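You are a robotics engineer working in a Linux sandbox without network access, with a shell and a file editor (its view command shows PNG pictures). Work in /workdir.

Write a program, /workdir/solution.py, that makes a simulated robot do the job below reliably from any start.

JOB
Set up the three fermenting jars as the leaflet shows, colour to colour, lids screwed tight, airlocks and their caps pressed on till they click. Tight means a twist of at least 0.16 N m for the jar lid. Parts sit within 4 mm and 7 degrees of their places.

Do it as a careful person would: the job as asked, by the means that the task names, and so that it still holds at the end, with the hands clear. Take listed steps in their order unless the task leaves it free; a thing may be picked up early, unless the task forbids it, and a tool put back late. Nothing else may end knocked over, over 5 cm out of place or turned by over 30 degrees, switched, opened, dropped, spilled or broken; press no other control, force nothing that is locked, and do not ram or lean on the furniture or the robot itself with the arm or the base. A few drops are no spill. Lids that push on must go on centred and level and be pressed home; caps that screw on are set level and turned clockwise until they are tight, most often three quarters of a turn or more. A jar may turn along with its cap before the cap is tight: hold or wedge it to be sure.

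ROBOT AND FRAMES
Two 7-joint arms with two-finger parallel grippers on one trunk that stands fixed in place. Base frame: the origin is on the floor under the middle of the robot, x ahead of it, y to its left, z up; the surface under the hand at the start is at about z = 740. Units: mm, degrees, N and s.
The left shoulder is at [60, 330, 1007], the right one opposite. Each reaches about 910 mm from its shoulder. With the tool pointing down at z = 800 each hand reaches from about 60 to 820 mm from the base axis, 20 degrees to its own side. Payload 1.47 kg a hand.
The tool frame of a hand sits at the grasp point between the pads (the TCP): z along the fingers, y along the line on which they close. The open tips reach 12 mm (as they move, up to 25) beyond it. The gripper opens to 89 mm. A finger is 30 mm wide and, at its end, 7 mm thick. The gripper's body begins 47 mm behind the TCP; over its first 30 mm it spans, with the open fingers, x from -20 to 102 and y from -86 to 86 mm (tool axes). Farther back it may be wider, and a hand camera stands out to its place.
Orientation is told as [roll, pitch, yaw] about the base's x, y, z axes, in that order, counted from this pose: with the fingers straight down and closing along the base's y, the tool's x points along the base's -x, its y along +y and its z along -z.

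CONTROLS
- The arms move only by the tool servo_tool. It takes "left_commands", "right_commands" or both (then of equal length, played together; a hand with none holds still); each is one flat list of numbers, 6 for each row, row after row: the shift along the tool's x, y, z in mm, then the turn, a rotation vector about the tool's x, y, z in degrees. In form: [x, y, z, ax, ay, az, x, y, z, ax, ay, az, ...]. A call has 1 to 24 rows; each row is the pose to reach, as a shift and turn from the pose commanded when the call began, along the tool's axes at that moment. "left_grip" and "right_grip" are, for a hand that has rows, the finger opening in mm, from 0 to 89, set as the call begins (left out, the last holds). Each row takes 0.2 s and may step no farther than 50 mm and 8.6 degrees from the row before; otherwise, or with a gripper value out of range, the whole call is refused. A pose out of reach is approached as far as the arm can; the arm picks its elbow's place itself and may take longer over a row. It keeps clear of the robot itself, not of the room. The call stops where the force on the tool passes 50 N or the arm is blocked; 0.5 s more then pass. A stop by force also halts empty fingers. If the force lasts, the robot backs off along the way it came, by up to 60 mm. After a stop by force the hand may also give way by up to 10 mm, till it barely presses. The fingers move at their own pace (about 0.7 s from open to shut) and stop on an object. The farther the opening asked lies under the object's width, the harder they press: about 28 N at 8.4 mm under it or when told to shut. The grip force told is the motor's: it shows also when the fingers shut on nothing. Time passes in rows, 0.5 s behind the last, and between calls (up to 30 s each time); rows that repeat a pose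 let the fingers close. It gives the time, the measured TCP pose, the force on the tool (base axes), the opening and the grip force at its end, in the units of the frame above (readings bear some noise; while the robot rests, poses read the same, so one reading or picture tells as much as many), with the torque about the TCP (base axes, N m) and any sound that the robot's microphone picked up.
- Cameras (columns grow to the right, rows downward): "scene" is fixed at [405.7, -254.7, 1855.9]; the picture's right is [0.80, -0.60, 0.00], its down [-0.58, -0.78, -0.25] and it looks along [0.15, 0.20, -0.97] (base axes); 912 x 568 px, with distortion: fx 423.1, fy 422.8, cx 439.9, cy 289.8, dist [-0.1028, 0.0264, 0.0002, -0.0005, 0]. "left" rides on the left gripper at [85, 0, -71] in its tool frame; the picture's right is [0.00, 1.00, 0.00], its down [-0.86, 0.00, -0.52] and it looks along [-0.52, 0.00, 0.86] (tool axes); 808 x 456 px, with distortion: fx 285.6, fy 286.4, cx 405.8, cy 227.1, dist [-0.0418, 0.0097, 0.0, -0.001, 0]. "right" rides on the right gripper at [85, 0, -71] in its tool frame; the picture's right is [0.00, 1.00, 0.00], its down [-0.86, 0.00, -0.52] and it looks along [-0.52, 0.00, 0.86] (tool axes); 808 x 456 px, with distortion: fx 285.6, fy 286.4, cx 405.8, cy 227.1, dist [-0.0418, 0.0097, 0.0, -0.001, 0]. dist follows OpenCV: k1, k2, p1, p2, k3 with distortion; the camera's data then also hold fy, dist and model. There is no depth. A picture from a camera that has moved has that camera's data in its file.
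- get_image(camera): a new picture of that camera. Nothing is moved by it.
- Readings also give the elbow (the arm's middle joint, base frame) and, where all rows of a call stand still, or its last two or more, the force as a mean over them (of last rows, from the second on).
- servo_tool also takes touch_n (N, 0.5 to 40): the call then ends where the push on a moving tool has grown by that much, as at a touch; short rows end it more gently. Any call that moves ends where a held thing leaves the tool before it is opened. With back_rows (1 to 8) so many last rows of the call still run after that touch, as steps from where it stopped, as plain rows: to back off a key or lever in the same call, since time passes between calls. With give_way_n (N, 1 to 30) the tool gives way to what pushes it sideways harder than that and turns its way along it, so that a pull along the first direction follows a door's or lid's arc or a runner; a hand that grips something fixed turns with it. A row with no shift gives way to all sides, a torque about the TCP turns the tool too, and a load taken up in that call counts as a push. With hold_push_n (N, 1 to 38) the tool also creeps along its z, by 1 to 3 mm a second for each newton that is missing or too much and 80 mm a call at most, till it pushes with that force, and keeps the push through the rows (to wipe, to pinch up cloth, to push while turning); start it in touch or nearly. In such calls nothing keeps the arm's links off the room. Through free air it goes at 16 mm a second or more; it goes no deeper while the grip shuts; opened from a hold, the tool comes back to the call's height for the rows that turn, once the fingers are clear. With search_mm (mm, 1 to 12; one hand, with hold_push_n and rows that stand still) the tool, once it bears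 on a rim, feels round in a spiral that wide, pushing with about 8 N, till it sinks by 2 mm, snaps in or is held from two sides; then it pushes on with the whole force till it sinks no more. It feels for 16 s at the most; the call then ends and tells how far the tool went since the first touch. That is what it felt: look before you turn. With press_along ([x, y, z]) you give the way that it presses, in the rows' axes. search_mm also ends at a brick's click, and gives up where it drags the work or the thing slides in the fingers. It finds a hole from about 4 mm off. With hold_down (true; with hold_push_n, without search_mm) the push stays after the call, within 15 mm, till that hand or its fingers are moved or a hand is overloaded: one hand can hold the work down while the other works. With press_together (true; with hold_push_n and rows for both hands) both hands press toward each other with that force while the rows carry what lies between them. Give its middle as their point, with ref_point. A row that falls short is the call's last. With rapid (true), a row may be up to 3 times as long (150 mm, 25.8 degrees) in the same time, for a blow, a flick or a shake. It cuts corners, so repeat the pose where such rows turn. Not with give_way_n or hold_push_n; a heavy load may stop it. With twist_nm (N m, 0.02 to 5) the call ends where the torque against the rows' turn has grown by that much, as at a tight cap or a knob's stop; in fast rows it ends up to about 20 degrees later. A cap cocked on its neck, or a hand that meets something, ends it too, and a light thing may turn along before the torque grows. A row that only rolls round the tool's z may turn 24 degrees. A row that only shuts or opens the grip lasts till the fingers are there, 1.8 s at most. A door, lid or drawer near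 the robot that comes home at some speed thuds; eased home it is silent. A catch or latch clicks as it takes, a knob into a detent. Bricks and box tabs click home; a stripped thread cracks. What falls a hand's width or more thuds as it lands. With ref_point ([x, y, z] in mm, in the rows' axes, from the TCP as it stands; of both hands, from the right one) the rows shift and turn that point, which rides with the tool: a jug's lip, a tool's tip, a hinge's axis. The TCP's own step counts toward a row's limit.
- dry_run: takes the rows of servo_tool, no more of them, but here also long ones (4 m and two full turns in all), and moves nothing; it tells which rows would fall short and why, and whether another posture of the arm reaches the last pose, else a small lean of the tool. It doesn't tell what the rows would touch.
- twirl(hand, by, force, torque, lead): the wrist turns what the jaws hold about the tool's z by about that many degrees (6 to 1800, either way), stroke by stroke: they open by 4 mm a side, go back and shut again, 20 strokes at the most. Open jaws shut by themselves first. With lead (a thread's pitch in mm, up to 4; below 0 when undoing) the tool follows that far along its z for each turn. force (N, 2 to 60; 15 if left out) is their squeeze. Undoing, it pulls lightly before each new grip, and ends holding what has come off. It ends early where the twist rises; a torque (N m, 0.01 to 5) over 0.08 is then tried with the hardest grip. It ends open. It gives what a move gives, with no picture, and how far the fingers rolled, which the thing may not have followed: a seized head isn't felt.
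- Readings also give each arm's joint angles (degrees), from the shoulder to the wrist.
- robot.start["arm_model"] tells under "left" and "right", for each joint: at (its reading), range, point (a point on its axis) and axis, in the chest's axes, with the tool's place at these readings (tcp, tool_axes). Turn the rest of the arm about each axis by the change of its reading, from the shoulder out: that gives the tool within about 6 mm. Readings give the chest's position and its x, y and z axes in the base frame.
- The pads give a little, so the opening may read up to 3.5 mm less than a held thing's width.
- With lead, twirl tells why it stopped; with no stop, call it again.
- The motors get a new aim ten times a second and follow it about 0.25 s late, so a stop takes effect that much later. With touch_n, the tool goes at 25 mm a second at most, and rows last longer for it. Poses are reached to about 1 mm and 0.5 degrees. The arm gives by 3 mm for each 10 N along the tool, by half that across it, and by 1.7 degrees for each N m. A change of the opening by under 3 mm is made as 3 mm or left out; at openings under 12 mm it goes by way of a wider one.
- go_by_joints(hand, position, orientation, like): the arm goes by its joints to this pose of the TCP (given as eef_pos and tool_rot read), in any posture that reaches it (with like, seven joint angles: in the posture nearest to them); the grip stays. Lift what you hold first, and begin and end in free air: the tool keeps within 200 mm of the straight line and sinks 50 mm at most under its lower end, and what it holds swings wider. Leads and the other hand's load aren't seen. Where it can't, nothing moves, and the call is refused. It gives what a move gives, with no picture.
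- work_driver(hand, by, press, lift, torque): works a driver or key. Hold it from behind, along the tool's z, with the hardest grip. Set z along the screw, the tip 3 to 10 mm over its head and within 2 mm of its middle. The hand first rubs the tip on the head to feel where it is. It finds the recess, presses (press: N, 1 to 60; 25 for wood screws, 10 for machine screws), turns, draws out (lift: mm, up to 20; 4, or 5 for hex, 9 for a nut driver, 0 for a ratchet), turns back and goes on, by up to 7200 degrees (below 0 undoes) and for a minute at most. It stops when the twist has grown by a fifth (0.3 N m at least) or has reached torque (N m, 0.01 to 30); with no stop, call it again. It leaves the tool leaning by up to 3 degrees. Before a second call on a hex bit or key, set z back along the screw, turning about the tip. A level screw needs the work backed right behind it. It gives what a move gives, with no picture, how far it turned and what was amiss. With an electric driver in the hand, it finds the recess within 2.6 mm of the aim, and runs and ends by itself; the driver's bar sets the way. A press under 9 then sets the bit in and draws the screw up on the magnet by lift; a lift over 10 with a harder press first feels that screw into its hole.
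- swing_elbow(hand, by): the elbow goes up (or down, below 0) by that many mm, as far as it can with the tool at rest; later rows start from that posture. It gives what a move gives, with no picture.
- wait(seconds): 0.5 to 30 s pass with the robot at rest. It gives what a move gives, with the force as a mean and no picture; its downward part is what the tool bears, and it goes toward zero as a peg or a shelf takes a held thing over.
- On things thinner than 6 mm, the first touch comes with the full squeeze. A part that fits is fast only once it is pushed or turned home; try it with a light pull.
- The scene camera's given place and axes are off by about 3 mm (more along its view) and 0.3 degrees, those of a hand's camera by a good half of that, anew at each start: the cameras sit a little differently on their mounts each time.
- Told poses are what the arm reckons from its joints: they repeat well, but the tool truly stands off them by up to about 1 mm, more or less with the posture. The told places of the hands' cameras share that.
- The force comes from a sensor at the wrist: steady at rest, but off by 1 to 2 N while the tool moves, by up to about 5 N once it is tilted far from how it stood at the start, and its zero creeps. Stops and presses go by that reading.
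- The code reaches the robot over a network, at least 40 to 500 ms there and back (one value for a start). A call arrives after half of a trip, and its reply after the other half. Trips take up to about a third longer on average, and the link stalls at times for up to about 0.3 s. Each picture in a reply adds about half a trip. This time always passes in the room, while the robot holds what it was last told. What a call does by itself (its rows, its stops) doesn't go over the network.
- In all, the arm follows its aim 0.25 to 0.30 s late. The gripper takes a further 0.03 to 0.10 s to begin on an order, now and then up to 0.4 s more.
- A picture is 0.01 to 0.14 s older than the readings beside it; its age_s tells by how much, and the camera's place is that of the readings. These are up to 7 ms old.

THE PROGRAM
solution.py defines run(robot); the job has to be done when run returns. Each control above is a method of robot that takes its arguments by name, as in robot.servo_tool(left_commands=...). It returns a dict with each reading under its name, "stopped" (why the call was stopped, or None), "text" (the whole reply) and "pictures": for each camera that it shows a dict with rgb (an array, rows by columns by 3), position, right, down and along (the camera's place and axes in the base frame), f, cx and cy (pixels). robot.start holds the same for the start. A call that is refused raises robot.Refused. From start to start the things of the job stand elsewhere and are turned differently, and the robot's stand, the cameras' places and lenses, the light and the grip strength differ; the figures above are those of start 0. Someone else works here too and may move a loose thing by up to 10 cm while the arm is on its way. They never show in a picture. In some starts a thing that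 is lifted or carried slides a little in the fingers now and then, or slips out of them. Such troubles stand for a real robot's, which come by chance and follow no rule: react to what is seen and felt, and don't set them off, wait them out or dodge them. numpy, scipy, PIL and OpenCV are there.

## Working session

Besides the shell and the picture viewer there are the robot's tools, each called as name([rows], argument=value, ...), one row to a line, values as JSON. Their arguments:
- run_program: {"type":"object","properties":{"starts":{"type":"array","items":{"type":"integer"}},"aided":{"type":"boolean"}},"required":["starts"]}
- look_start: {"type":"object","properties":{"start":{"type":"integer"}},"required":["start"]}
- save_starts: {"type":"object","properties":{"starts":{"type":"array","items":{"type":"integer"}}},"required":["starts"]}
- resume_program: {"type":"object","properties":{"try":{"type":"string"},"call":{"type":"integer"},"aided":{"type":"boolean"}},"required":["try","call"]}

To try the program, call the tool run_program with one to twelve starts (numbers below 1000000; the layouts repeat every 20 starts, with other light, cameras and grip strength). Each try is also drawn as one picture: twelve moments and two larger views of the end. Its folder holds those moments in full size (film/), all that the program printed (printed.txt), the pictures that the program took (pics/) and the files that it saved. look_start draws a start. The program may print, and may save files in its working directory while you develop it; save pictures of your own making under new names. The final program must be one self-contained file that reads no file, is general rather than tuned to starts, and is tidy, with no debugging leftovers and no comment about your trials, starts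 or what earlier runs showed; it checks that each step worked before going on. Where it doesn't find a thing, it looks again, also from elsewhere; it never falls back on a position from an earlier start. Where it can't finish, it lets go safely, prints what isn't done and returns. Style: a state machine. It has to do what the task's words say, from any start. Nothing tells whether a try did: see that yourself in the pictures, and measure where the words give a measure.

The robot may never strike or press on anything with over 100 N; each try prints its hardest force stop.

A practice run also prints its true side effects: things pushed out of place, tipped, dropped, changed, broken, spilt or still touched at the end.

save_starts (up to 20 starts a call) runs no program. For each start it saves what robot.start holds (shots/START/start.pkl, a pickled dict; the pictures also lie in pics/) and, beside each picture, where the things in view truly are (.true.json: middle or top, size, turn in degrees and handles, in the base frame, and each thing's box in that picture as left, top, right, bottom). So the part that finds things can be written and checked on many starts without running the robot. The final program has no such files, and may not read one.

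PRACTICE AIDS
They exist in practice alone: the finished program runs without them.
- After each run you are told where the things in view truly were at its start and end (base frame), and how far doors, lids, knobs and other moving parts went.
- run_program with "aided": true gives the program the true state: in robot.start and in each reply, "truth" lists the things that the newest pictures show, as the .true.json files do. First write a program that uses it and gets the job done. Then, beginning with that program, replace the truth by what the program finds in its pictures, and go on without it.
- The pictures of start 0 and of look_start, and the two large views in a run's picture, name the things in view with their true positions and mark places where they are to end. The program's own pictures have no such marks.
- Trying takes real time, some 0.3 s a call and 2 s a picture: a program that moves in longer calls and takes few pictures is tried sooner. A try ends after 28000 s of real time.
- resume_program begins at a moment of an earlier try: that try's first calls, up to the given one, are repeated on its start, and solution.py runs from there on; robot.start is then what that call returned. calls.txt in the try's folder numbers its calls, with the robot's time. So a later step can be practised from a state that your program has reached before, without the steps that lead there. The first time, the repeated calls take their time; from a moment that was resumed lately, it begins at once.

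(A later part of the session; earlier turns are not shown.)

View /workdir/pics/sheetb.png

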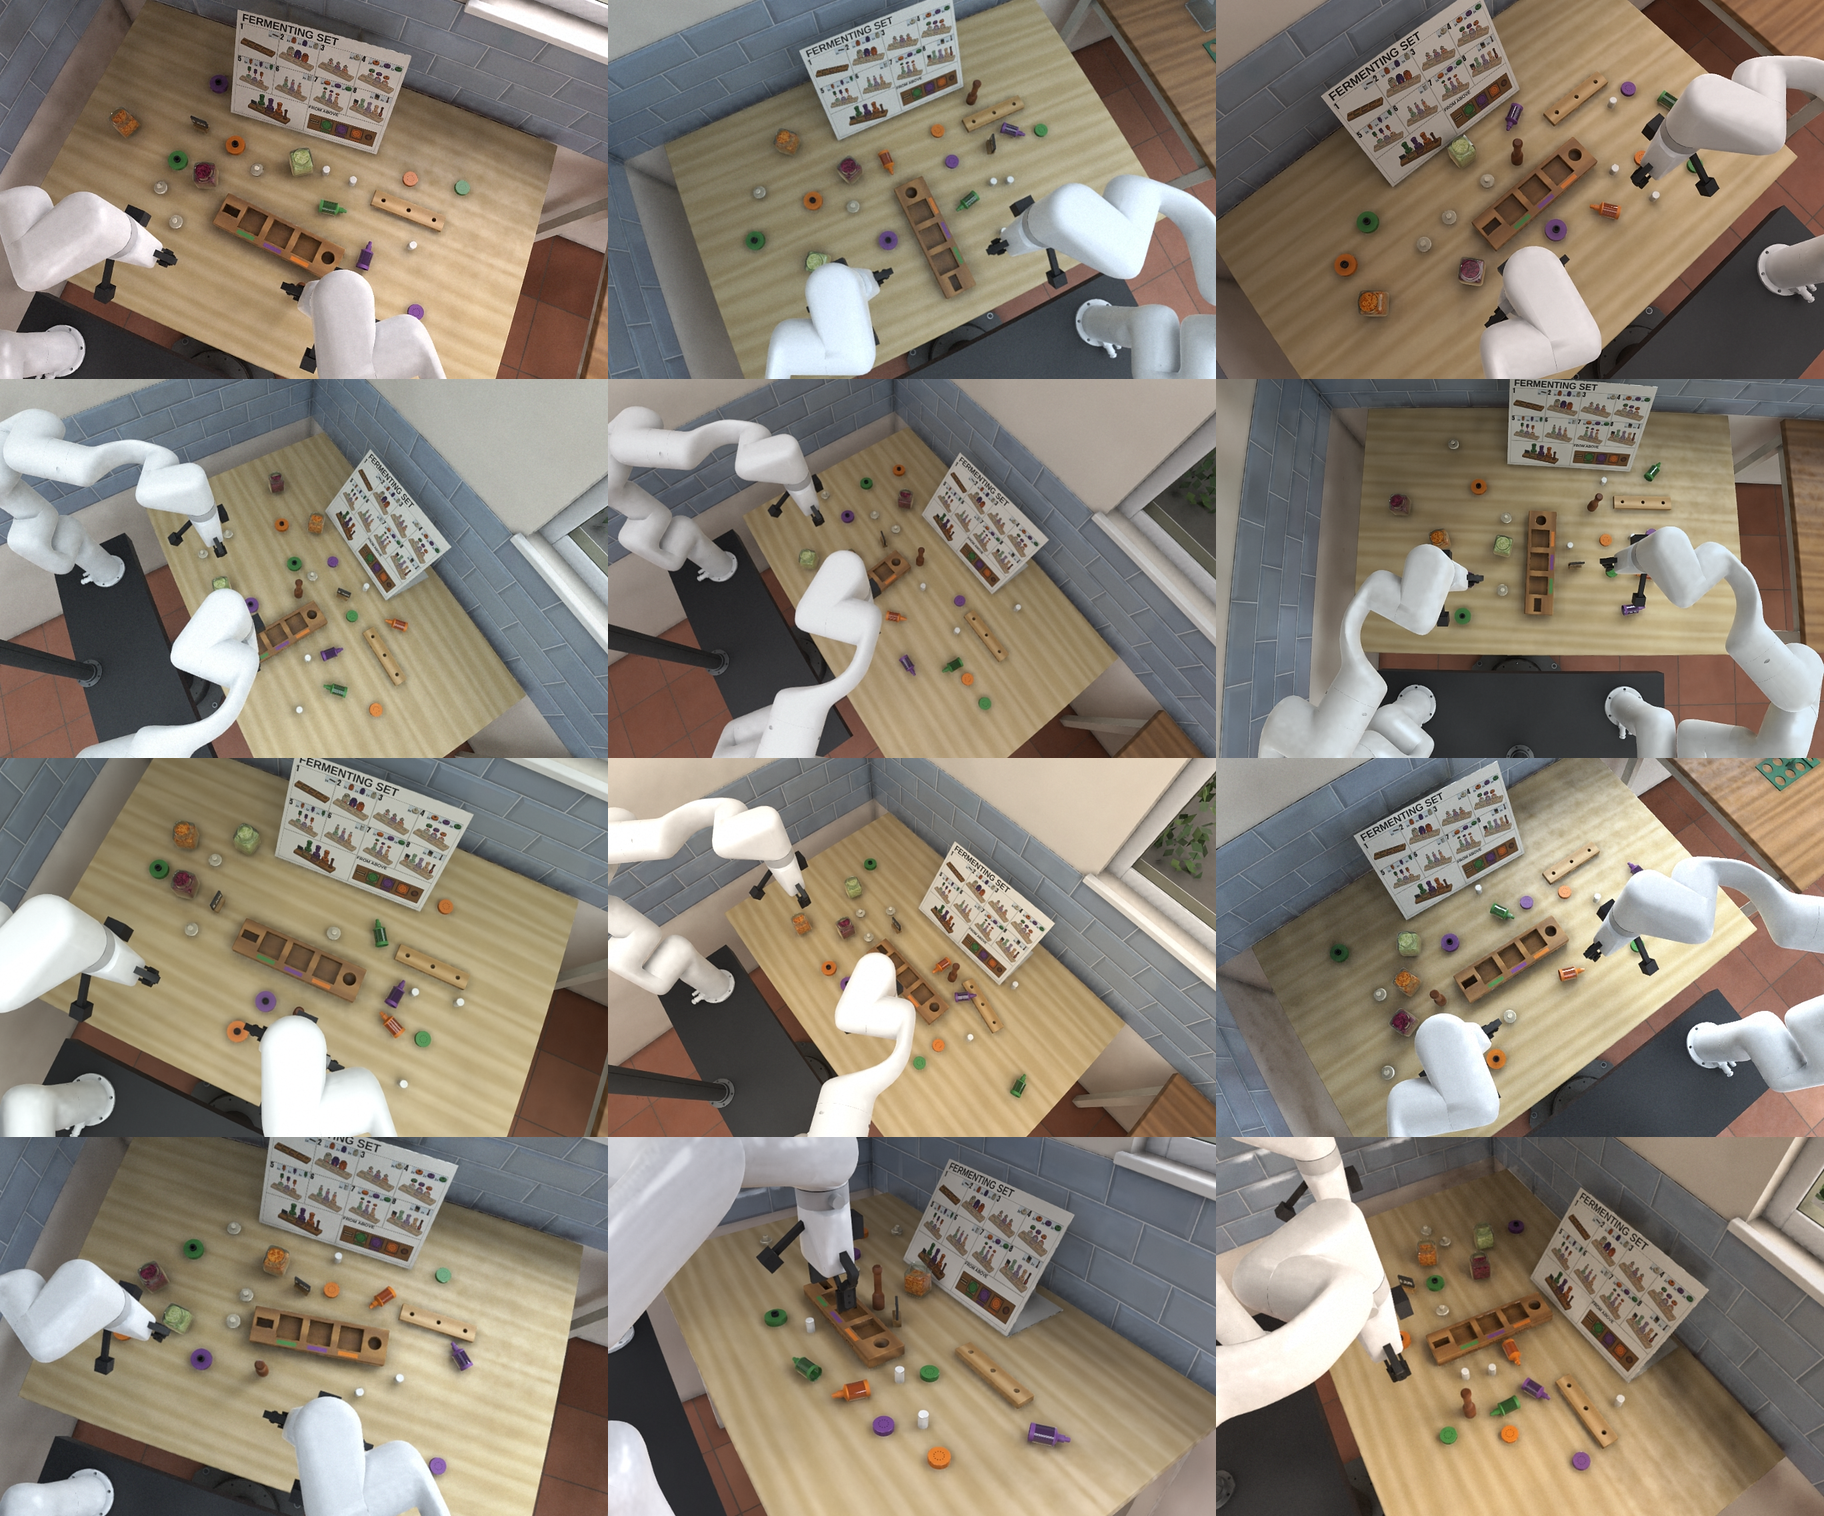

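```bash
cd /workdir; mkdir -p dev; cat > dev/xlib.py <<'E'
import numpy as np, cv2, pickle, time, json
from scipy.spatial.transform import Rotation as Rot
R0=np.diag([-1.,1,-1])
def rpy(r,p,y): return Rot.from_euler('xyz',[r,p,y],degrees=True).as_matrix()@R0
def to_rpy(R): return Rot.from_matrix(R@R0).as_euler('xyz',degrees=True)
class X:
    def __init__(s,robot):
        s.r=robot; s.last=robot.start; s.n=0
    def pose(s,h):
        return np.array(s.last[h+'_eef_pos'],float), rpy(*s.last[h+'_tool_rot'])
    def move(s,h,p,R=None,grip=None,step=40,astep=8,verbose=False,hold=0,**kw):
        p=np.array(p,float)
        while True:
            p0,Ra=s.pose(h)
            if R is None: R=Ra
            d=Ra.T@(p-p0); rv=Rot.from_matrix(Ra.T@R).as_rotvec(degrees=True)
            n=int(max(1,np.ceil(np.linalg.norm(d)/step),np.ceil(np.linalg.norm(rv)/astep)))
            m=min(n,24-hold)
            rows=[np.r_[d,rv]*(i+1)/n for i in range(m)]
            rows+= [rows[-1]]*hold
            a={h+'_commands':[float(v) for v in np.concatenate(rows)]}
            if grip is not None: a[h+'_grip']=grip
            t=time.time()
            s.last=s.r.servo_tool(**a,**kw)
            if verbose: print(s.last['text'], list(s.last.get('pictures',{})), time.time()-t)
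            if m==n or s.last['stopped']: break
        print('move',h,p.round(1),to_rpy(R).round(1),'->',s.last[h+'_eef_pos'],s.last[h+'_tool_rot'],s.last[h+'_wrist_force'],s.last[h+'_opening'],s.last['stopped'])
        return s.last
    def shot(s,c,name=None):
        r=s.r.get_image(camera=c)
        p=r['pictures'][c]
        name=name or f'{c}{s.n}'; s.n+=1
        pickle.dump({'pic':dict(p),'truth':r.get('truth'),'read':{k:v for k,v in s.last.items() if k not in('pictures','truth')}},open(f'x_{name}.pkl','wb'))
        return p
E
cat dev/xlib.py > solution.py; cat >> solution.py <<'E'
def run(robot):
    x=X(robot)
    print([a for a in dir(robot) if not a.startswith('_')])
    print(robot.start.get('truth'))
    x.move('left',[400,400,1050],rpy(0,0,0),verbose=True)
    x.move('right',[600,-170,1100],rpy(0,-20,0),verbose=True)
    x.shot('right')
    x.move('right',[760,-170,1040],rpy(0,-35,0))
    x.shot('right')
    x.shot('scene')
E
```

```text
(no output)
```

run_program(starts=[5], aided=true)

```text
start 5: the program ran to its end; ended at 6 s after 6 calls; force stops 0; side effects: none; picture: runs/002_start5/film.png
truly, at the start (base frame, mm): jar stand middle [579.0, -193.0, 755.0], turned -92.0 degrees; cabbage jar middle [667.0, 85.0, 778.0], turned -118.0 degrees; pickling weight middle [466.0, 95.0, 752.0], turned 117.0 degrees; airlock bell middle [708.0, -74.0, 755.0], turned 18.0 degrees; beetroot jar middle [660.0, 346.0, 778.0], turned -85.0 degrees; pickling weight middle [476.0, -20.0, 752.0], turned 78.0 degrees; airlock bell middle [643.0, -563.0, 755.0], turned -162.0 degrees; carrot jar middle [865.0, 225.0, 778.0], turned -133.0 degrees; pickling weight middle [418.0, 211.0, 752.0], turned -29.0 degrees; airlock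 bell middle [471.0, -464.0, 755.0], turned -93.0 degrees; wooden tamper middle [672.0, -128.0, 799.0], turned -96.0 degrees; date slate middle [791.0, -375.0, 770.0], turned -44.0 degrees; jar lid middle [706.0, 212.0, 751.0], turned 168.0 degrees; airlock cup middle [507.0, -566.0, 757.0], turned -112.0 degrees; airlock cap middle [650.0, -634.0, 746.0], turned -133.0 degrees; jar lid middle [726.0, -5.0, 751.0], turned 163.0 degrees
truly, at the end (base frame, mm): jar stand middle [579.0, -193.0, 755.0], turned -92.0 degrees; cabbage jar middle [667.0, 85.0, 778.0], turned -118.0 degrees; pickling weight middle [466.0, 95.0, 752.0], turned 117.0 degrees; airlock bell middle [708.0, -74.0, 755.0], turned 18.0 degrees; beetroot jar middle [660.0, 346.0, 778.0], turned -85.0 degrees; pickling weight middle [476.0, -20.0, 752.0], turned 78.0 degrees; airlock bell middle [643.0, -563.0, 755.0], turned -162.0 degrees; carrot jar middle [865.0, 225.0, 778.0], turned -133.0 degrees; pickling weight middle [418.0, 211.0, 752.0], turned -29.0 degrees; airlock bell middle [471.0, -464.0, 755.0], turned -93.0 degrees; wooden tamper middle [672.0, -128.0, 799.0], turned -96.0 degrees; date slate middle [791.0, -375.0, 770.0], turned -44.0 degrees; jar lid middle [706.0, 212.0, 751.0], turned 168.0 degrees; airlock cup middle [507.0, -566.0, 757.0], turned -112.0 degrees; airlock cap middle [650.0, -634.0, 746.0], turned -133.0 degrees; jar lid middle [726.0, -5.0, 751.0], turned 163.0 degrees
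44.0, 'tilt': 0, 'foot_top_z': [740.0, 800.0]}, {'name': 'jar lid', 'centre': [706.0, 212.0, 751.0], 'size': [52.0, 52.0, 23.0], 'yaw': 168.0, 'tilt': 0, 'foot_top_z': [740.0, 763.0]}, {'name': 'airlock cup', 'centre': [507.0, -566.0, 757.0], 'size': [34.0, 34.0, 72.0], 'yaw': -112.0, 'tilt': 90, 'foot_top_z': [740.0, 774.0]}, {'name': 'airlock cap', 'centre': [650.0, -634.0, 746.0], 'size': [40.0, 40.0, 12.0], 'yaw': -133.0, 'tilt': 0, 'foot_top_z': [740.0, 752.0]}, {'name': 'jar lid', 'centre': [726.0, -5.0, 751.0], 'size': [52.0, 52.0, 23.0], 'yaw': 163.0, 'tilt': 0, 'foot_top_z': [740.0, 763.0]}]
clock: 1.9
left_eef_pos: [399.6, 400.0, 1049.6]
left_tool_rot: [-0.1, 0.0, 0.1]
left_wrist_force: [0.3, 0.0, 0.0]
left_moment: [0.01, 0.04, 0.01]
left_opening: 88.8
left_finger_force: 0.1
left_joint angles: [32.1, -32.4, -33.7, 127.4, -17.4, 80.9, -174.4]
left_elbow: [-26.1, 419.0, 1278.0]
right_eef_pos: [428.7, -174.4, 1073.4]
right_tool_rot: [0.0, -0.1, 0.0]
right_wrist_force: [0.1, 0.1, -0.2]
right_moment: [-0.02, 0.01, 0.0]
right_opening: 88.8
right_finger_force: 0.1
right_joint angles: [83.7, -25.8, -48.6, 114.6, -19.2, 83.5, -139.6]
right_elbow: [89.0, -429.8, 1286.1]
left joints allow a turn about the tool's z of: [60.0, -360.0]
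chest position: [-0.1, -0.1, 1007.1]
chest axes: [[1.0, 0.0, 0.0], [0.0, 1.0, 0.0001], [0.0, -0.0001, 1.0]] [] 1.4405591487884521
move left [ 400.  400. 1050.] [0. 0. 0.] -> [399.6, 400.0, 1049.6] [-0.1, 0.0, 0.1] [0.3, 0.0, 0.0] 88.8 None
clock: 3.7
left_eef_pos: [399.9, 399.9, 1049.8]
left_tool_rot: [0.0, 0.0, 0.1]
left_wrist_force: [0.0, 0.1, 0.1]
left_moment: [0.0, 0.0, 0.0]
left_opening: 88.8
left_finger_force: 0.1
left_joint angles: [32.0, -32.3, -33.6, 127.3, -17.4, 80.9, -174.3]
left_elbow: [-26.2, 418.1, 1278.0]
right_eef_pos: [600.3, -169.6, 1100.3]
right_tool_rot: [0.1, -20.0, 0.0]
right_wrist_force: [0.1, 0.0, 0.3]
right_moment: [0.02, 0.06, -0.01]
right_opening: 88.8
right_finger_force: 0.0
right_joint angles: [85.0, 3.9, -68.4, 99.7, -2.4, 59.7, -161.9]
right_elbow: [112.1, -294.8, 1297.9]
right joints allow a turn about the tool's z of: [360.0, -10.0]
chest position: [-0.1, 0.1, 1007.1]
chest axes: [[1.0, 0.0001, 0.0], [-0.0001, 1.0, 0.0], [0.0, 0.0, 1.0]] [] 1.3787226676940918
move right [ 600. -170. 1100.] [  0. -20.   0.] -> [600.3, -169.6, 1100.3] [0.1, -20.0, 0.0] [0.1, 0.0, 0.3] 88.8 None
move right [ 760. -170. 1040.] [  0. -35.   0.] -> [759.1, -171.1, 1039.9] [-0.2, -34.8, 0.0] [0.1, -0.6, 1.2] 88.8 None
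```

```bash
cd /workdir; ls -R runs/002_start5 | head -50; head -c 600 runs/002_start5/printed.txt; cat runs/002_start5/calls.txt; ls
```

```text
runs/002_start5:
calls.txt
film
film.png
pics
printed.txt
solution.py
x_right0.pkl
x_right1.pkl
x_scene2.pkl

runs/002_start5/film:
00_0s.png
01_0s.png
02_6s.png
03_6s.png
04_6s.png
05_6s.png
06_6s.png
07_6s.png
08_6s.png
09_6s.png
10_6s.png
11_6s.png

runs/002_start5/pics:
000_left.json
000_left.png
000_right.json
000_right.png
000_scene.json
000_scene.png
003_right.json
003_right.png
006_right.json
006_right.png
007_scene.json
007_scene.png
['Refused', 'start']
[{'name': 'jar stand', 'centre': [579.0, -193.0, 755.0], 'size': [336.0, 90.0, 30.0], 'yaw': -92.0, 'tilt': 0, 'foot_top_z': [740.0, 770.0]}, {'name': 'cabbage jar', 'centre': [667.0, 85.0, 778.0], 'size': [56.0, 56.0, 76.0], 'yaw': -118.0, 'tilt': 0, 'foot_top_z': [740.0, 816.0]}, {'name': 'pickling weight', 'centre': [466.0, 95.0, 752.0], 'size': [36.0, 36.0, 25.0], 'yaw': 117.0, 'tilt': 0, 'foot_top_z': [740.0, 765.0]}, {'name': 'airlock bell', 'centre': [708.0, -74.0, 755.0], 'size': [19.0, 19.0, 31.0], 'yaw': 18.0, 'tilt': 0, 'foot_top_z': [740.0, 771.0]}, {'name': 'b1 1.9 s servo_tool
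2 3.7 s servo_tool
3 3.9 s get_image
4 5.6 s servo_tool
5 5.8 s get_image
6 6.1 s get_image
dev
dump.py
pics
runs
shots
solution.py
start0
```

View /workdir/runs/002_start5/pics/006_right.png

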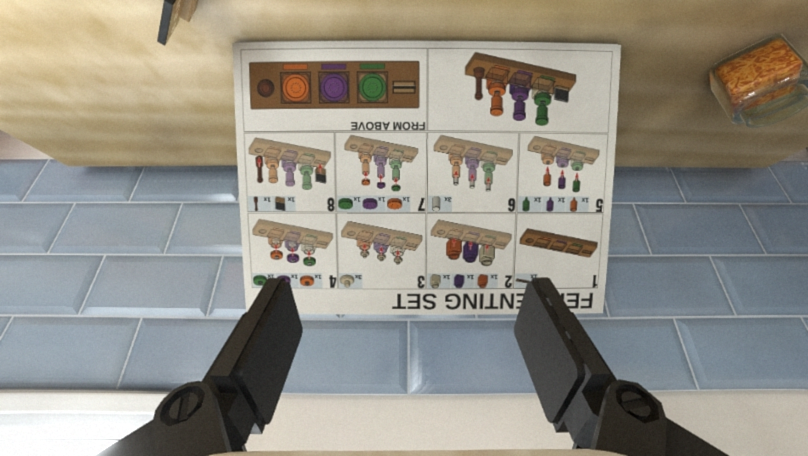

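View /workdir/runs/002_start5/film.png

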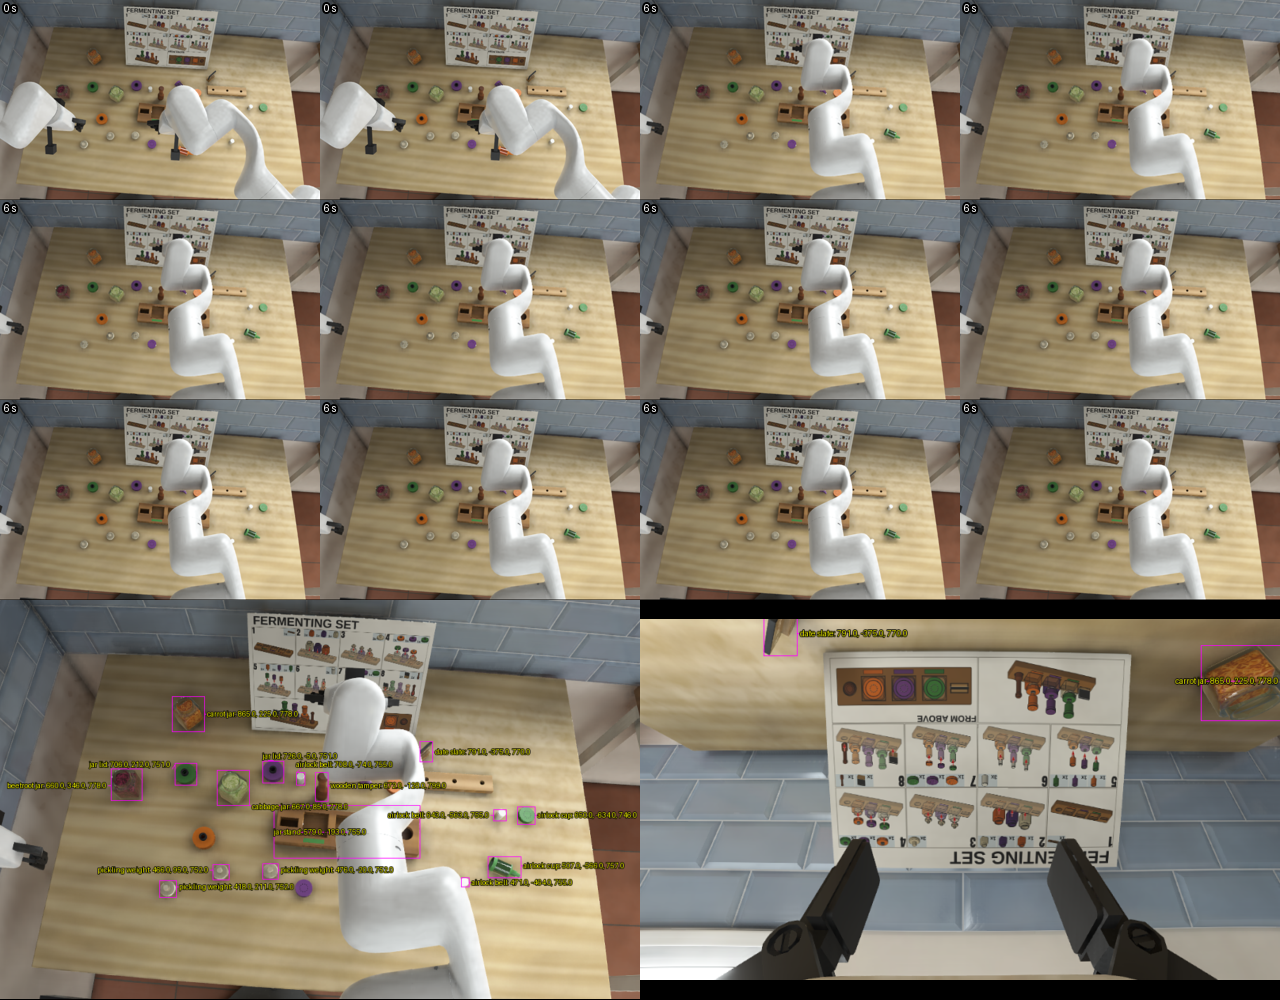

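```bash
cd /workdir; cat > dev/geo.py <<'E'
import numpy as np, cv2, json, pickle
from PIL import Image
def load(path):
    c=json.load(open(path.replace('.png','.json'))); c['rgb']=np.array(Image.open(path).convert('RGB'))
    return c
def K(c): return np.array([[c['f'],0,c['cx']],[0,c['fy'],c['cy']],[0,0,1.]])
def Rc(c): return np.array([c['right'],c['down'],c['along']],float)
def ray(c,uv):
    uv=np.array(uv,float).reshape(-1,1,2)
    n=cv2.undistortPointsIter(uv,K(c),np.array(c['dist'],float),None,None,(3,30,1e-9)).reshape(-1,2)
    d=np.c_[n,np.ones(len(n))]@Rc(c)
    return d
def onz(c,uv,z):
    d=ray(c,uv); p=np.array(c['position'])
    return p+d*((z-p[2])/d[:,2:3])
def proj(c,P):
    P=np.array(P,float); q=(P-np.array(c['position']))@Rc(c).T
    x=q[...,0]/q[...,2]; y=q[...,1]/q[...,2]; k1,k2,p1,p2,k3=c['dist']; r=x*x+y*y
    s=1+k1*r+k2*r*r+k3*r**3
    return np.stack([c['f']*(x*s+2*p1*x*y+p2*(r+2*x*x))+c['cx'],c['fy']*(y*s+p1*(r+2*y*y)+2*p2*x*y)+c['cy']],-1)
def tri(*obs):
    A=np.zeros((3,3));b=np.zeros(3)
    for c,uv in obs:
        d=ray(c,uv)[0]; d/=np.linalg.norm(d); M=np.eye(3)-np.outer(d,d); A+=M; b+=M@np.array(c['position'])
    return np.linalg.solve(A,b)
E
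python3 - <<'E'
import sys; sys.path.insert(0,'dev')
from geo import *
a=load('runs/002_start5/pics/006_right.png'); s=load('runs/002_start5/pics/000_scene.png')
print(tri((a,(234,43)),(s,(1502-912,195))), tri((a,(620,44)),(s,(1271-912,184))), tri((a,(604,314)),(s,(1265-912,19))),tri((a,(246,312)),(s,(1533-912,32))))
E
```

```text
[ 836.22587846 -349.20481099  756.81341618] [849.40333938  72.07394522 729.97957506] [ 991.35107524   65.77706063 1005.52149524] [ 990.86464228 -354.69707693 1005.02384836]
```

```bash
cd /workdir; cat >> dev/xlib.py <<'E'
CAM=np.array([85,0,-71.]); ALONG=np.array([-0.5166,0,0.8563])
def viewpose(target,dist,elev,yaw):
    """camera looks at target from dist, elev degrees above horizontal, heading yaw"""
    R=rpy(0,-(90-elev-31.1),yaw)
    c=np.array(target,float)-dist*(R@ALONG)
    return c-R@CAM,R
E
cat dev/xlib.py > solution.py; cat >> solution.py <<'E'
def run(robot):
    x=X(robot)
    x.move('left',[400,450,1050],rpy(0,0,0))
    for s in (0.72,0.47,0.2):
      for y in ((-245,-35) if s!=0.47 else (-35,-245)):
        t=np.array([843,y,743])+s*np.array([148,0,262])
        x.move('right',*viewpose(t,155,30,0))
        x.shot('right')
E
```

```text
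(no output)
```

run_program(starts=[5])

```text
start 5: the program ran to its end; ended at 14 s after 13 calls; force stops 0; side effects: none; picture: runs/003_start5/film.png
truly, at the start (base frame, mm): jar stand middle [579.0, -193.0, 755.0], turned -92.0 degrees; cabbage jar middle [667.0, 85.0, 778.0], turned -118.0 degrees; pickling weight middle [466.0, 95.0, 752.0], turned 117.0 degrees; airlock bell middle [708.0, -74.0, 755.0], turned 18.0 degrees; beetroot jar middle [660.0, 346.0, 778.0], turned -85.0 degrees; pickling weight middle [476.0, -20.0, 752.0], turned 78.0 degrees; airlock bell middle [643.0, -563.0, 755.0], turned -162.0 degrees; carrot jar middle [865.0, 225.0, 778.0], turned -133.0 degrees; pickling weight middle [418.0, 211.0, 752.0], turned -29.0 degrees; airlock bell middle [471.0, -464.0, 755.0], turned -93.0 degrees; wooden tamper middle [672.0, -128.0, 799.0], turned -96.0 degrees; date slate middle [791.0, -375.0, 770.0], turned -44.0 degrees; jar lid middle [706.0, 212.0, 751.0], turned 168.0 degrees; airlock cup middle [507.0, -566.0, 757.0], turned -112.0 degrees; airlock cap middle [650.0, -634.0, 746.0], turned -133.0 degrees; jar lid middle [726.0, -5.0, 751.0], turned 163.0 degrees
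truly, at the end (base frame, mm): jar stand middle [579.0, -193.0, 755.0], turned -92.0 degrees; cabbage jar middle [667.0, 85.0, 778.0], turned -118.0 degrees; pickling weight middle [466.0, 95.0, 752.0], turned 117.0 degrees; airlock bell middle [708.0, -74.0, 755.0], turned 18.0 degrees; beetroot jar middle [660.0, 346.0, 778.0], turned -85.0 degrees; pickling weight middle [476.0, -20.0, 752.0], turned 78.0 degrees; airlock bell middle [643.0, -563.0, 755.0], turned -162.0 degrees; carrot jar middle [865.0, 225.0, 778.0], turned -133.0 degrees; pickling weight middle [418.0, 211.0, 752.0], turned -29.0 degrees; airlock bell middle [471.0, -464.0, 755.0], turned -93.0 degrees; wooden tamper middle [672.0, -128.0, 799.0], turned -96.0 degrees; date slate middle [791.0, -375.0, 770.0], turned -44.0 degrees; jar lid middle [706.0, 212.0, 751.0], turned 168.0 degrees; airlock cup middle [507.0, -566.0, 757.0], turned -112.0 degrees; airlock cap middle [650.0, -634.0, 746.0], turned -133.0 degrees; jar lid middle [726.0, -5.0, 751.0], turned 163.0 degrees
move left [ 400.  450. 1050.] [0. 0. 0.] -> [399.7, 450.0, 1049.9] [-0.2, 0.0, 0.0] [0.1, -0.3, 0.2] 88.8 None
move right [ 924.  -245.   988.1] [  0.  -28.9   0. ] -> [846.4, -234.8, 998.5] [0.0, -24.3, 0.0] [0.5, -0.6, 0.3] 88.8 None
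move right [924.  -35.  988.1] [  0.  -28.9   0. ] -> [846.5, -230.2, 999.9] [0.0, -24.7, 0.0] [0.1, -0.4, 0.7] 88.8 None
move right [887.  -35.  922.6] [  0.  -28.9   0. ] -> [848.0, -217.5, 995.0] [0.1, -25.2, 0.0] [0.3, -0.3, 0.5] 88.8 None
move right [ 887.  -245.   922.6] [  0.  -28.9   0. ] -> [880.4, -242.7, 928.6] [0.3, -28.5, -0.2] [0.5, -0.4, 0.3] 88.8 None
move right [ 847.1 -245.   851.8] [  0.  -28.9   0. ] -> [847.3, -243.9, 855.4] [-0.3, -29.1, 0.1] [0.1, -0.3, 0.6] 88.8 None
move right [847.1 -35.  851.8] [  0.  -28.9   0. ] -> [845.2, -67.4, 849.7] [-0.3, -28.9, 0.1] [0.3, -0.3, 0.5] 88.8 None
```

```bash
cd /workdir; ls runs/003_start5/pics; python3 -c "
from PIL import Image
import glob
f=sorted(glob.glob('runs/003_start5/pics/0*_right.png'))[1:]
W=Image.new('RGB',(1616,1824))
W.paste(Image.open(f[3]).rotate(180).resize((1616,912),Image.LANCZOS),(0,0))
W.paste(Image.open(f[5]).rotate(180).resize((1616,912),Image.LANCZOS),(0,912))
W.save('pics/a.png')
Image.open(f[1]).rotate(180).crop((100,60,760,400)).resize((1980,1020),Image.LANCZOS).save('pics/b.png')
"
```

```text
000_left.json
000_left.png
000_right.json
000_right.png
000_scene.json
000_scene.png
004_right.json
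004_right.png
006_right.json
006_right.png
008_right.json
008_right.png
010_right.json
010_right.png
013_right.json
013_right.png
015_right.json
015_right.png
```

View /workdir/pics/a.png

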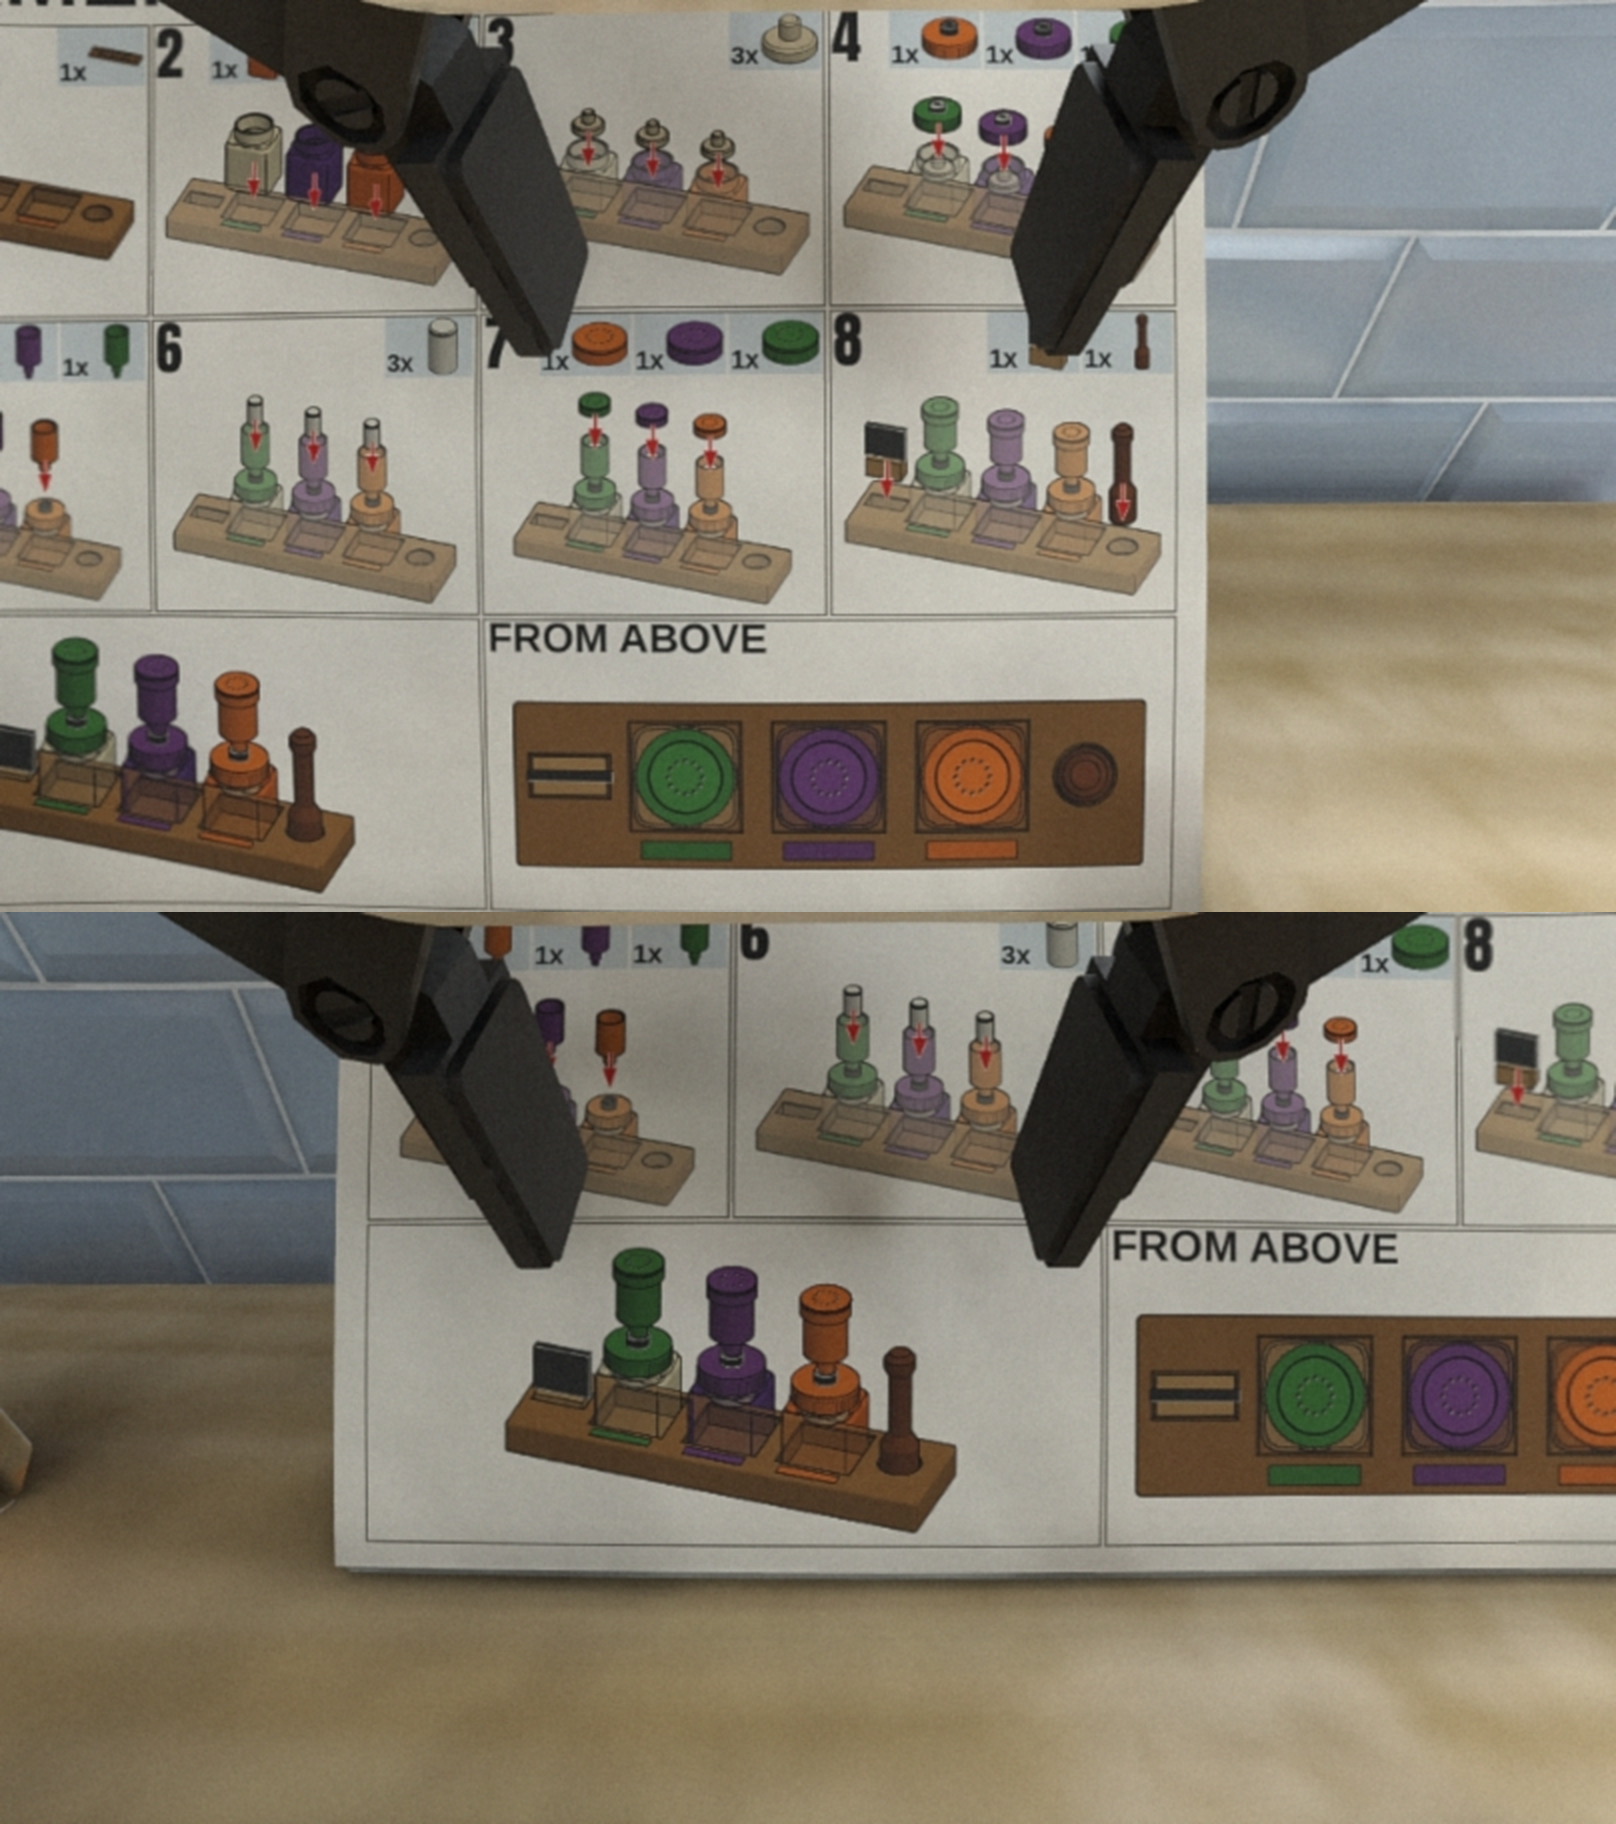

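```bash
cd /workdir; cat dev/xlib.py > solution.py; cat >> solution.py <<'E'
def run(robot):
    x=X(robot)
    print(robot.dry_run(right_commands=[-500,0,300,0,0,0]))
    print(robot.dry_run(right_commands=[0,0,0,0,0,-90]))
    def views(h,name,t,vs):
        for i,(d,e,y) in enumerate(vs):
            p,R=viewpose(t,d,e,y)
            p0,_=x.pose(h)
            if i==0:
                x.move(h,[p0[0],p0[1],max(p0[2],920)])
                x.move(h,[p[0],p[1],max(p[2],920)],R)
            x.move(h,p,R)
            x.shot(h,f'{name}{i}')
    x.move('right',[400,-450,1050],rpy(0,0,0))
    views('left','weight',[445,96,752],[(150,90,0),(150,59,0),(150,25,0)])
    views('left','lid',[502,183,751],[(150,90,0),(150,59,0),(150,25,0)])
    views('left','jar',[674,202,790],[(170,90,0),(170,59,0),(170,25,0)])
    views('left','slate',[775,145,775],[(200,59,0),(170,40,0)])
    views('left','standl',[630,40,770],[(170,90,0),(170,50,0)])
    x.move('left',[500,200,1000]);x.move('left',[400,450,1050],rpy(0,0,0))
    views('right','cap',[471,-298,746],[(150,90,0),(150,59,0),(150,25,0)])
    views('right','cup',[462,-120,757],[(150,90,0),(150,59,0),(150,30,-60)])
    views('right','standr',[610,-130,770],[(190,90,0),(170,50,0)])
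    views('right','tamper',[753,-96,800],[(220,35,0)])
    views('right','bell',[616,-413,755],[(150,90,0),(150,59,0),(150,25,0)])
    views('right','rack',[715,-370,755],[(200,70,0)])
    views('right','cupb',[640,-490,757],[(150,80,0),(150,30,-30),(150,30,-70)])
E
```

```text
(no output)
```

run_program(starts=[0])

```text
start 0: the program ran to its end; ended at 96 s after 87 calls; force stops 0; side effects: none; picture: runs/004_start0/film.png
truly, at the start (base frame, mm): jar stand middle [620.0, -50.0, 755.0], turned -99.0 degrees; cabbage jar middle [674.0, 202.0, 778.0], turned 33.0 degrees; pickling weight middle [445.0, 96.0, 752.0], turned 11.0 degrees; airlock bell middle [882.0, -367.0, 755.0], turned -69.0 degrees; beetroot jar middle [691.0, 446.0, 778.0], turned -64.0 degrees; pickling weight middle [430.0, -23.0, 752.0], turned 109.0 degrees; airlock bell middle [616.0, -413.0, 755.0], turned -128.0 degrees; carrot jar middle [758.0, -1.0, 778.0], turned -42.0 degrees; pickling weight middle [558.0, 293.0, 752.0], turned -50.0 degrees; airlock bell middle [664.0, -436.0, 755.0], turned 3.0 degrees; wooden tamper middle [753.0, -96.0, 799.0], turned -30.0 degrees; date slate middle [775.0, 145.0, 770.0], turned 38.0 degrees; jar lid middle [502.0, 183.0, 751.0], turned -68.0 degrees; airlock cup middle [462.0, -120.0, 757.0], turned 176.0 degrees; airlock cap middle [471.0, -298.0, 746.0], turned 0.0 degrees; jar lid middle [825.0, 307.0, 751.0], turned 68.0 degrees
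truly, at the end (base frame, mm): jar stand middle [620.0, -50.0, 755.0], turned -99.0 degrees; cabbage jar middle [674.0, 202.0, 778.0], turned 33.0 degrees; pickling weight middle [445.0, 96.0, 752.0], turned 11.0 degrees; airlock bell middle [882.0, -367.0, 755.0], turned -69.0 degrees; beetroot jar middle [691.0, 446.0, 778.0], turned -64.0 degrees; pickling weight middle [430.0, -23.0, 752.0], turned 109.0 degrees; airlock bell middle [616.0, -413.0, 755.0], turned -128.0 degrees; carrot jar middle [758.0, -1.0, 778.0], turned -42.0 degrees; pickling weight middle [558.0, 293.0, 752.0], turned -50.0 degrees; airlock bell middle [664.0, -436.0, 755.0], turned 3.0 degrees; wooden tamper middle [753.0, -96.0, 799.0], turned -30.0 degrees; date slate middle [775.0, 145.0, 770.0], turned 38.0 degrees; jar lid middle [502.0, 183.0, 751.0], turned -68.0 degrees; airlock cup middle [462.0, -120.0, 757.0], turned 176.0 degrees; airlock cap middle [471.0, -298.0, 746.0], turned 0.0 degrees; jar lid middle [825.0, 307.0, 751.0], turned 68.0 degrees
, -60.0] [0.3, 0.9, 0.4] 88.7 None
move right [ 450.9 -101.7  920. ] [ -0.1 -29.  -60. ] -> [451.3, -101.5, 919.9] [-0.1, -29.0, -59.9] [0.7, 0.3, 0.6] 88.7 None
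move right [ 646.1 -130.   920. ] [ 0.  31.1  0. ] -> [617.3, -126.9, 919.8] [-4.1, 23.2, -9.6] [-1.1, -0.8, -0.8] 88.7 None
move right [ 646.1 -130.   855.3] [ 0.  31.1  0. ] -> [618.8, -128.4, 915.9] [-3.4, 23.4, -8.8] [-0.9, -0.5, -0.6] 88.7 None
move right [ 595.7 -130.   843.2] [ 0.  -8.9  0. ] -> [595.6, -129.7, 842.8] [-0.2, -8.8, -0.3] [0.4, 0.6, 0.7] 88.7 None
move right [ 595.6 -129.7  920. ] [-0.2 -8.8 -0.3] -> [595.4, -131.3, 920.1] [-0.1, -8.7, -0.3] [0.0, 0.1, 0.3] 88.7 None
move right [679.2 -96.  920. ] [  0.  -23.9   0. ] -> [679.5, -95.1, 920.3] [-0.1, -23.5, 0.1] [0.5, 0.9, 1.2] 88.7 None
move right [679.2 -96.  895.7] [  0.  -23.9   0. ] -> [679.1, -95.4, 895.9] [0.0, -24.5, 0.2] [0.5, 1.2, 1.2] 88.7 None
move right [679.1 -95.4 920. ] [  0.  -24.5   0.2] -> [679.5, -96.0, 919.0] [0.0, -24.5, 0.1] [0.4, 0.6, 0.9] 88.7 None
move right [ 652.1 -413.   920. ] [ 0.  31.1  0. ] -> [655.6, -366.7, 920.3] [0.2, 23.3, 0.2] [-1.1, -0.2, -0.7] 88.7 None
move right [ 652.1 -413.   800.3] [ 0.  31.1  0. ] -> [651.3, -392.0, 859.2] [-0.1, 27.0, 0.1] [-1.4, -0.7, -1.0] 88.7 None
move right [ 623.6 -413.   812.4] [0.  0.1 0. ] -> [623.3, -412.4, 812.8] [0.0, 0.3, -0.3] [-0.5, 0.4, 0.0] 88.7 None
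move right [ 590.2 -413.   806.9] [  0.  -33.9   0. ] -> [590.3, -412.6, 807.1] [0.1, -34.3, -0.2] [0.4, 1.1, 1.6] 88.7 None
move right [ 590.3 -412.6  920. ] [  0.1 -34.3  -0.2] -> [590.1, -413.0, 920.1] [0.2, -34.1, -0.3] [0.5, 1.4, 1.1] 88.7 None
move right [ 716.3 -370.   920. ] [ 0.  11.1  0. ] -> [712.6, -369.7, 919.2] [-0.1, 9.6, 0.0] [-0.5, -0.2, 0.2] 88.7 None
move right [ 716.3 -370.   856.9] [ 0.  11.1  0. ] -> [715.7, -371.0, 857.2] [0.0, 11.2, 0.3] [-0.6, -0.3, -0.3] 88.7 None
move right [ 715.7 -371.   920. ] [ 0.  11.2  0.3] -> [715.2, -371.0, 901.0] [0.0, 11.1, 0.3] [-0.4, -0.6, -0.2] 88.7 None
move right [ 667.7 -490.   920. ] [ 0.  21.1  0. ] -> [696.7, -409.7, 905.8] [-0.1, 14.1, 0.0] [-0.8, 0.0, -0.2] 88.7 None
move right [ 667.7 -490.   807.9] [ 0.  21.1  0. ] -> [671.3, -475.6, 824.3] [-0.1, 19.7, -0.2] [-1.2, -1.2, -0.8] 88.7 None
move right [ 621.7 -479.4  810.9] [ -0.  -28.9 -30. ] -> [621.7, -480.8, 811.2] [0.1, -28.9, -29.9] [0.4, 1.2, 1.0] 88.7 None
move right [ 632.8 -470.1  810.9] [ -0.  -28.9 -70. ] -> [632.6, -470.5, 810.8] [0.2, -28.9, -70.1] [0.6, 0.5, 0.8] 88.7 None
```

```bash
cd /workdir; head -c 1800 runs/004_start0/printed.txt; cat > dev/sheet.py <<'E'
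import sys,pickle,numpy as np
from PIL import Image,ImageDraw
def sheet(ims,cols,out,labels=None):
    w,h=ims[0].size
    W=Image.new('RGB',(w*cols,h*((len(ims)+cols-1)//cols)))
    for i,m in enumerate(ims):
        if labels: ImageDraw.Draw(m).text((3,3),labels[i],fill=(255,0,0))
        W.paste(m,((i%cols)*w,(i//cols)*h))
    W.save(out)
E
python3 - <<'E'
import sys; sys.path.insert(0,'dev')
from sheet import *
def g(n,r=75):
    p=pickle.load(open(f'runs/004_start0/x_{n}.pkl','rb'))['pic']
    return Image.fromarray(p['rgb']).crop((406-r,227-r,406+r,227+r)).rotate(180).resize((450,450),Image.BICUBIC)
N=[f'{a}{i}' for a in('weight','lid','jar','cap') for i in range(3)]
sheet([g(n,100 if 'jar' in n else 70) for n in N],4,'pics/a.png',N)
E
```

```text
{'stopped': None, 'text': 'right hand would fall short: row 1 (row 1: joint 1 at its end (1 is at the shoulder); short by 172.0 mm and 0.0 degrees; no clear posture reaches the last pose from here)', 'right hand would fall short': 'row 1 (row 1: joint 1 at its end (1 is at the shoulder); short by 172.0 mm and 0.0 degrees; no clear posture reaches the last pose from here)', 'pictures': {}}
{'stopped': None, 'text': 'every row is in reach', 'every row is in reach': '', 'pictures': {}}
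move right [ 400. -450. 1050.] [0. 0. 0.] -> [400.6, -449.4, 1050.1] [0.0, 0.0, 0.0] [0.0, 0.1, 0.2] 88.7 None
move left [461.1 191.7 993.2] [-0.1  0.1  0. ] -> [461.1, 191.6, 993.2] [-0.1, 0.1, 0.0] [0.0, -0.3, -0.5] 88.7 None
move left [481.1  96.  920. ] [ 0.  31.1  0. ] -> [480.8, 96.1, 919.9] [0.1, 31.0, 0.0] [-0.2, -0.1, -0.5] 88.7 None
move left [481.1  96.  797.3] [ 0.  31.1  0. ] -> [482.1, 95.4, 797.6] [0.1, 31.0, 0.0] [0.1, -0.3, -0.2] 88.7 None
move left [452.6  96.  809.4] [0.  0.1 0. ] -> [452.0, 96.6, 809.2] [-0.2, 0.4, 0.2] [-0.2, 0.1, -0.2] 88.7 None
move left [419.2  96.  803.9] [  0.  -33.9   0. ] -> [418.9, 95.7, 804.2] [-0.1, -34.0, 0.1] [-0.1, 0.2, -0.4] 88.7 None
move left [418.9  95.7 920. ] [ -0.1 -34.    0.1] -> [419.0, 96.0, 919.6] [0.1, -33.8, 0.1] [0.0, -0.1, -0.4] 88.7 None
move left [538.1 183.  920. ] [ 0.  31.1  0. ] -> [538.3, 181.7, 920.3] [-0.2, 31.2, -0.3] [-0.4, -0.5, -0.8] 88.7 None
move left [538.1 183.  796.3] [ 0.  31.1  0. ] -> [539.6, 183.3, 796.4] [-0.1, 31.0, -0.3] [-0.6, -0.1, -0.4] 88.7 None
move left [509.6 183.  808.4] [0.  0.1 0. ] -> [508.5, 182.6, 808.7] [0.3, -0.1, 0.1] [-0.1, 0.5, -0.8] 88.7 None
move left [476.2 183.  802.9] [  0.  -33.9   0. ] -> [476.8, 183.7, 803.2] [-0.3, -34.0, 0.3] [-0.1, 0.2, -0.5] 88.7 None
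move left [476.8 183.
```

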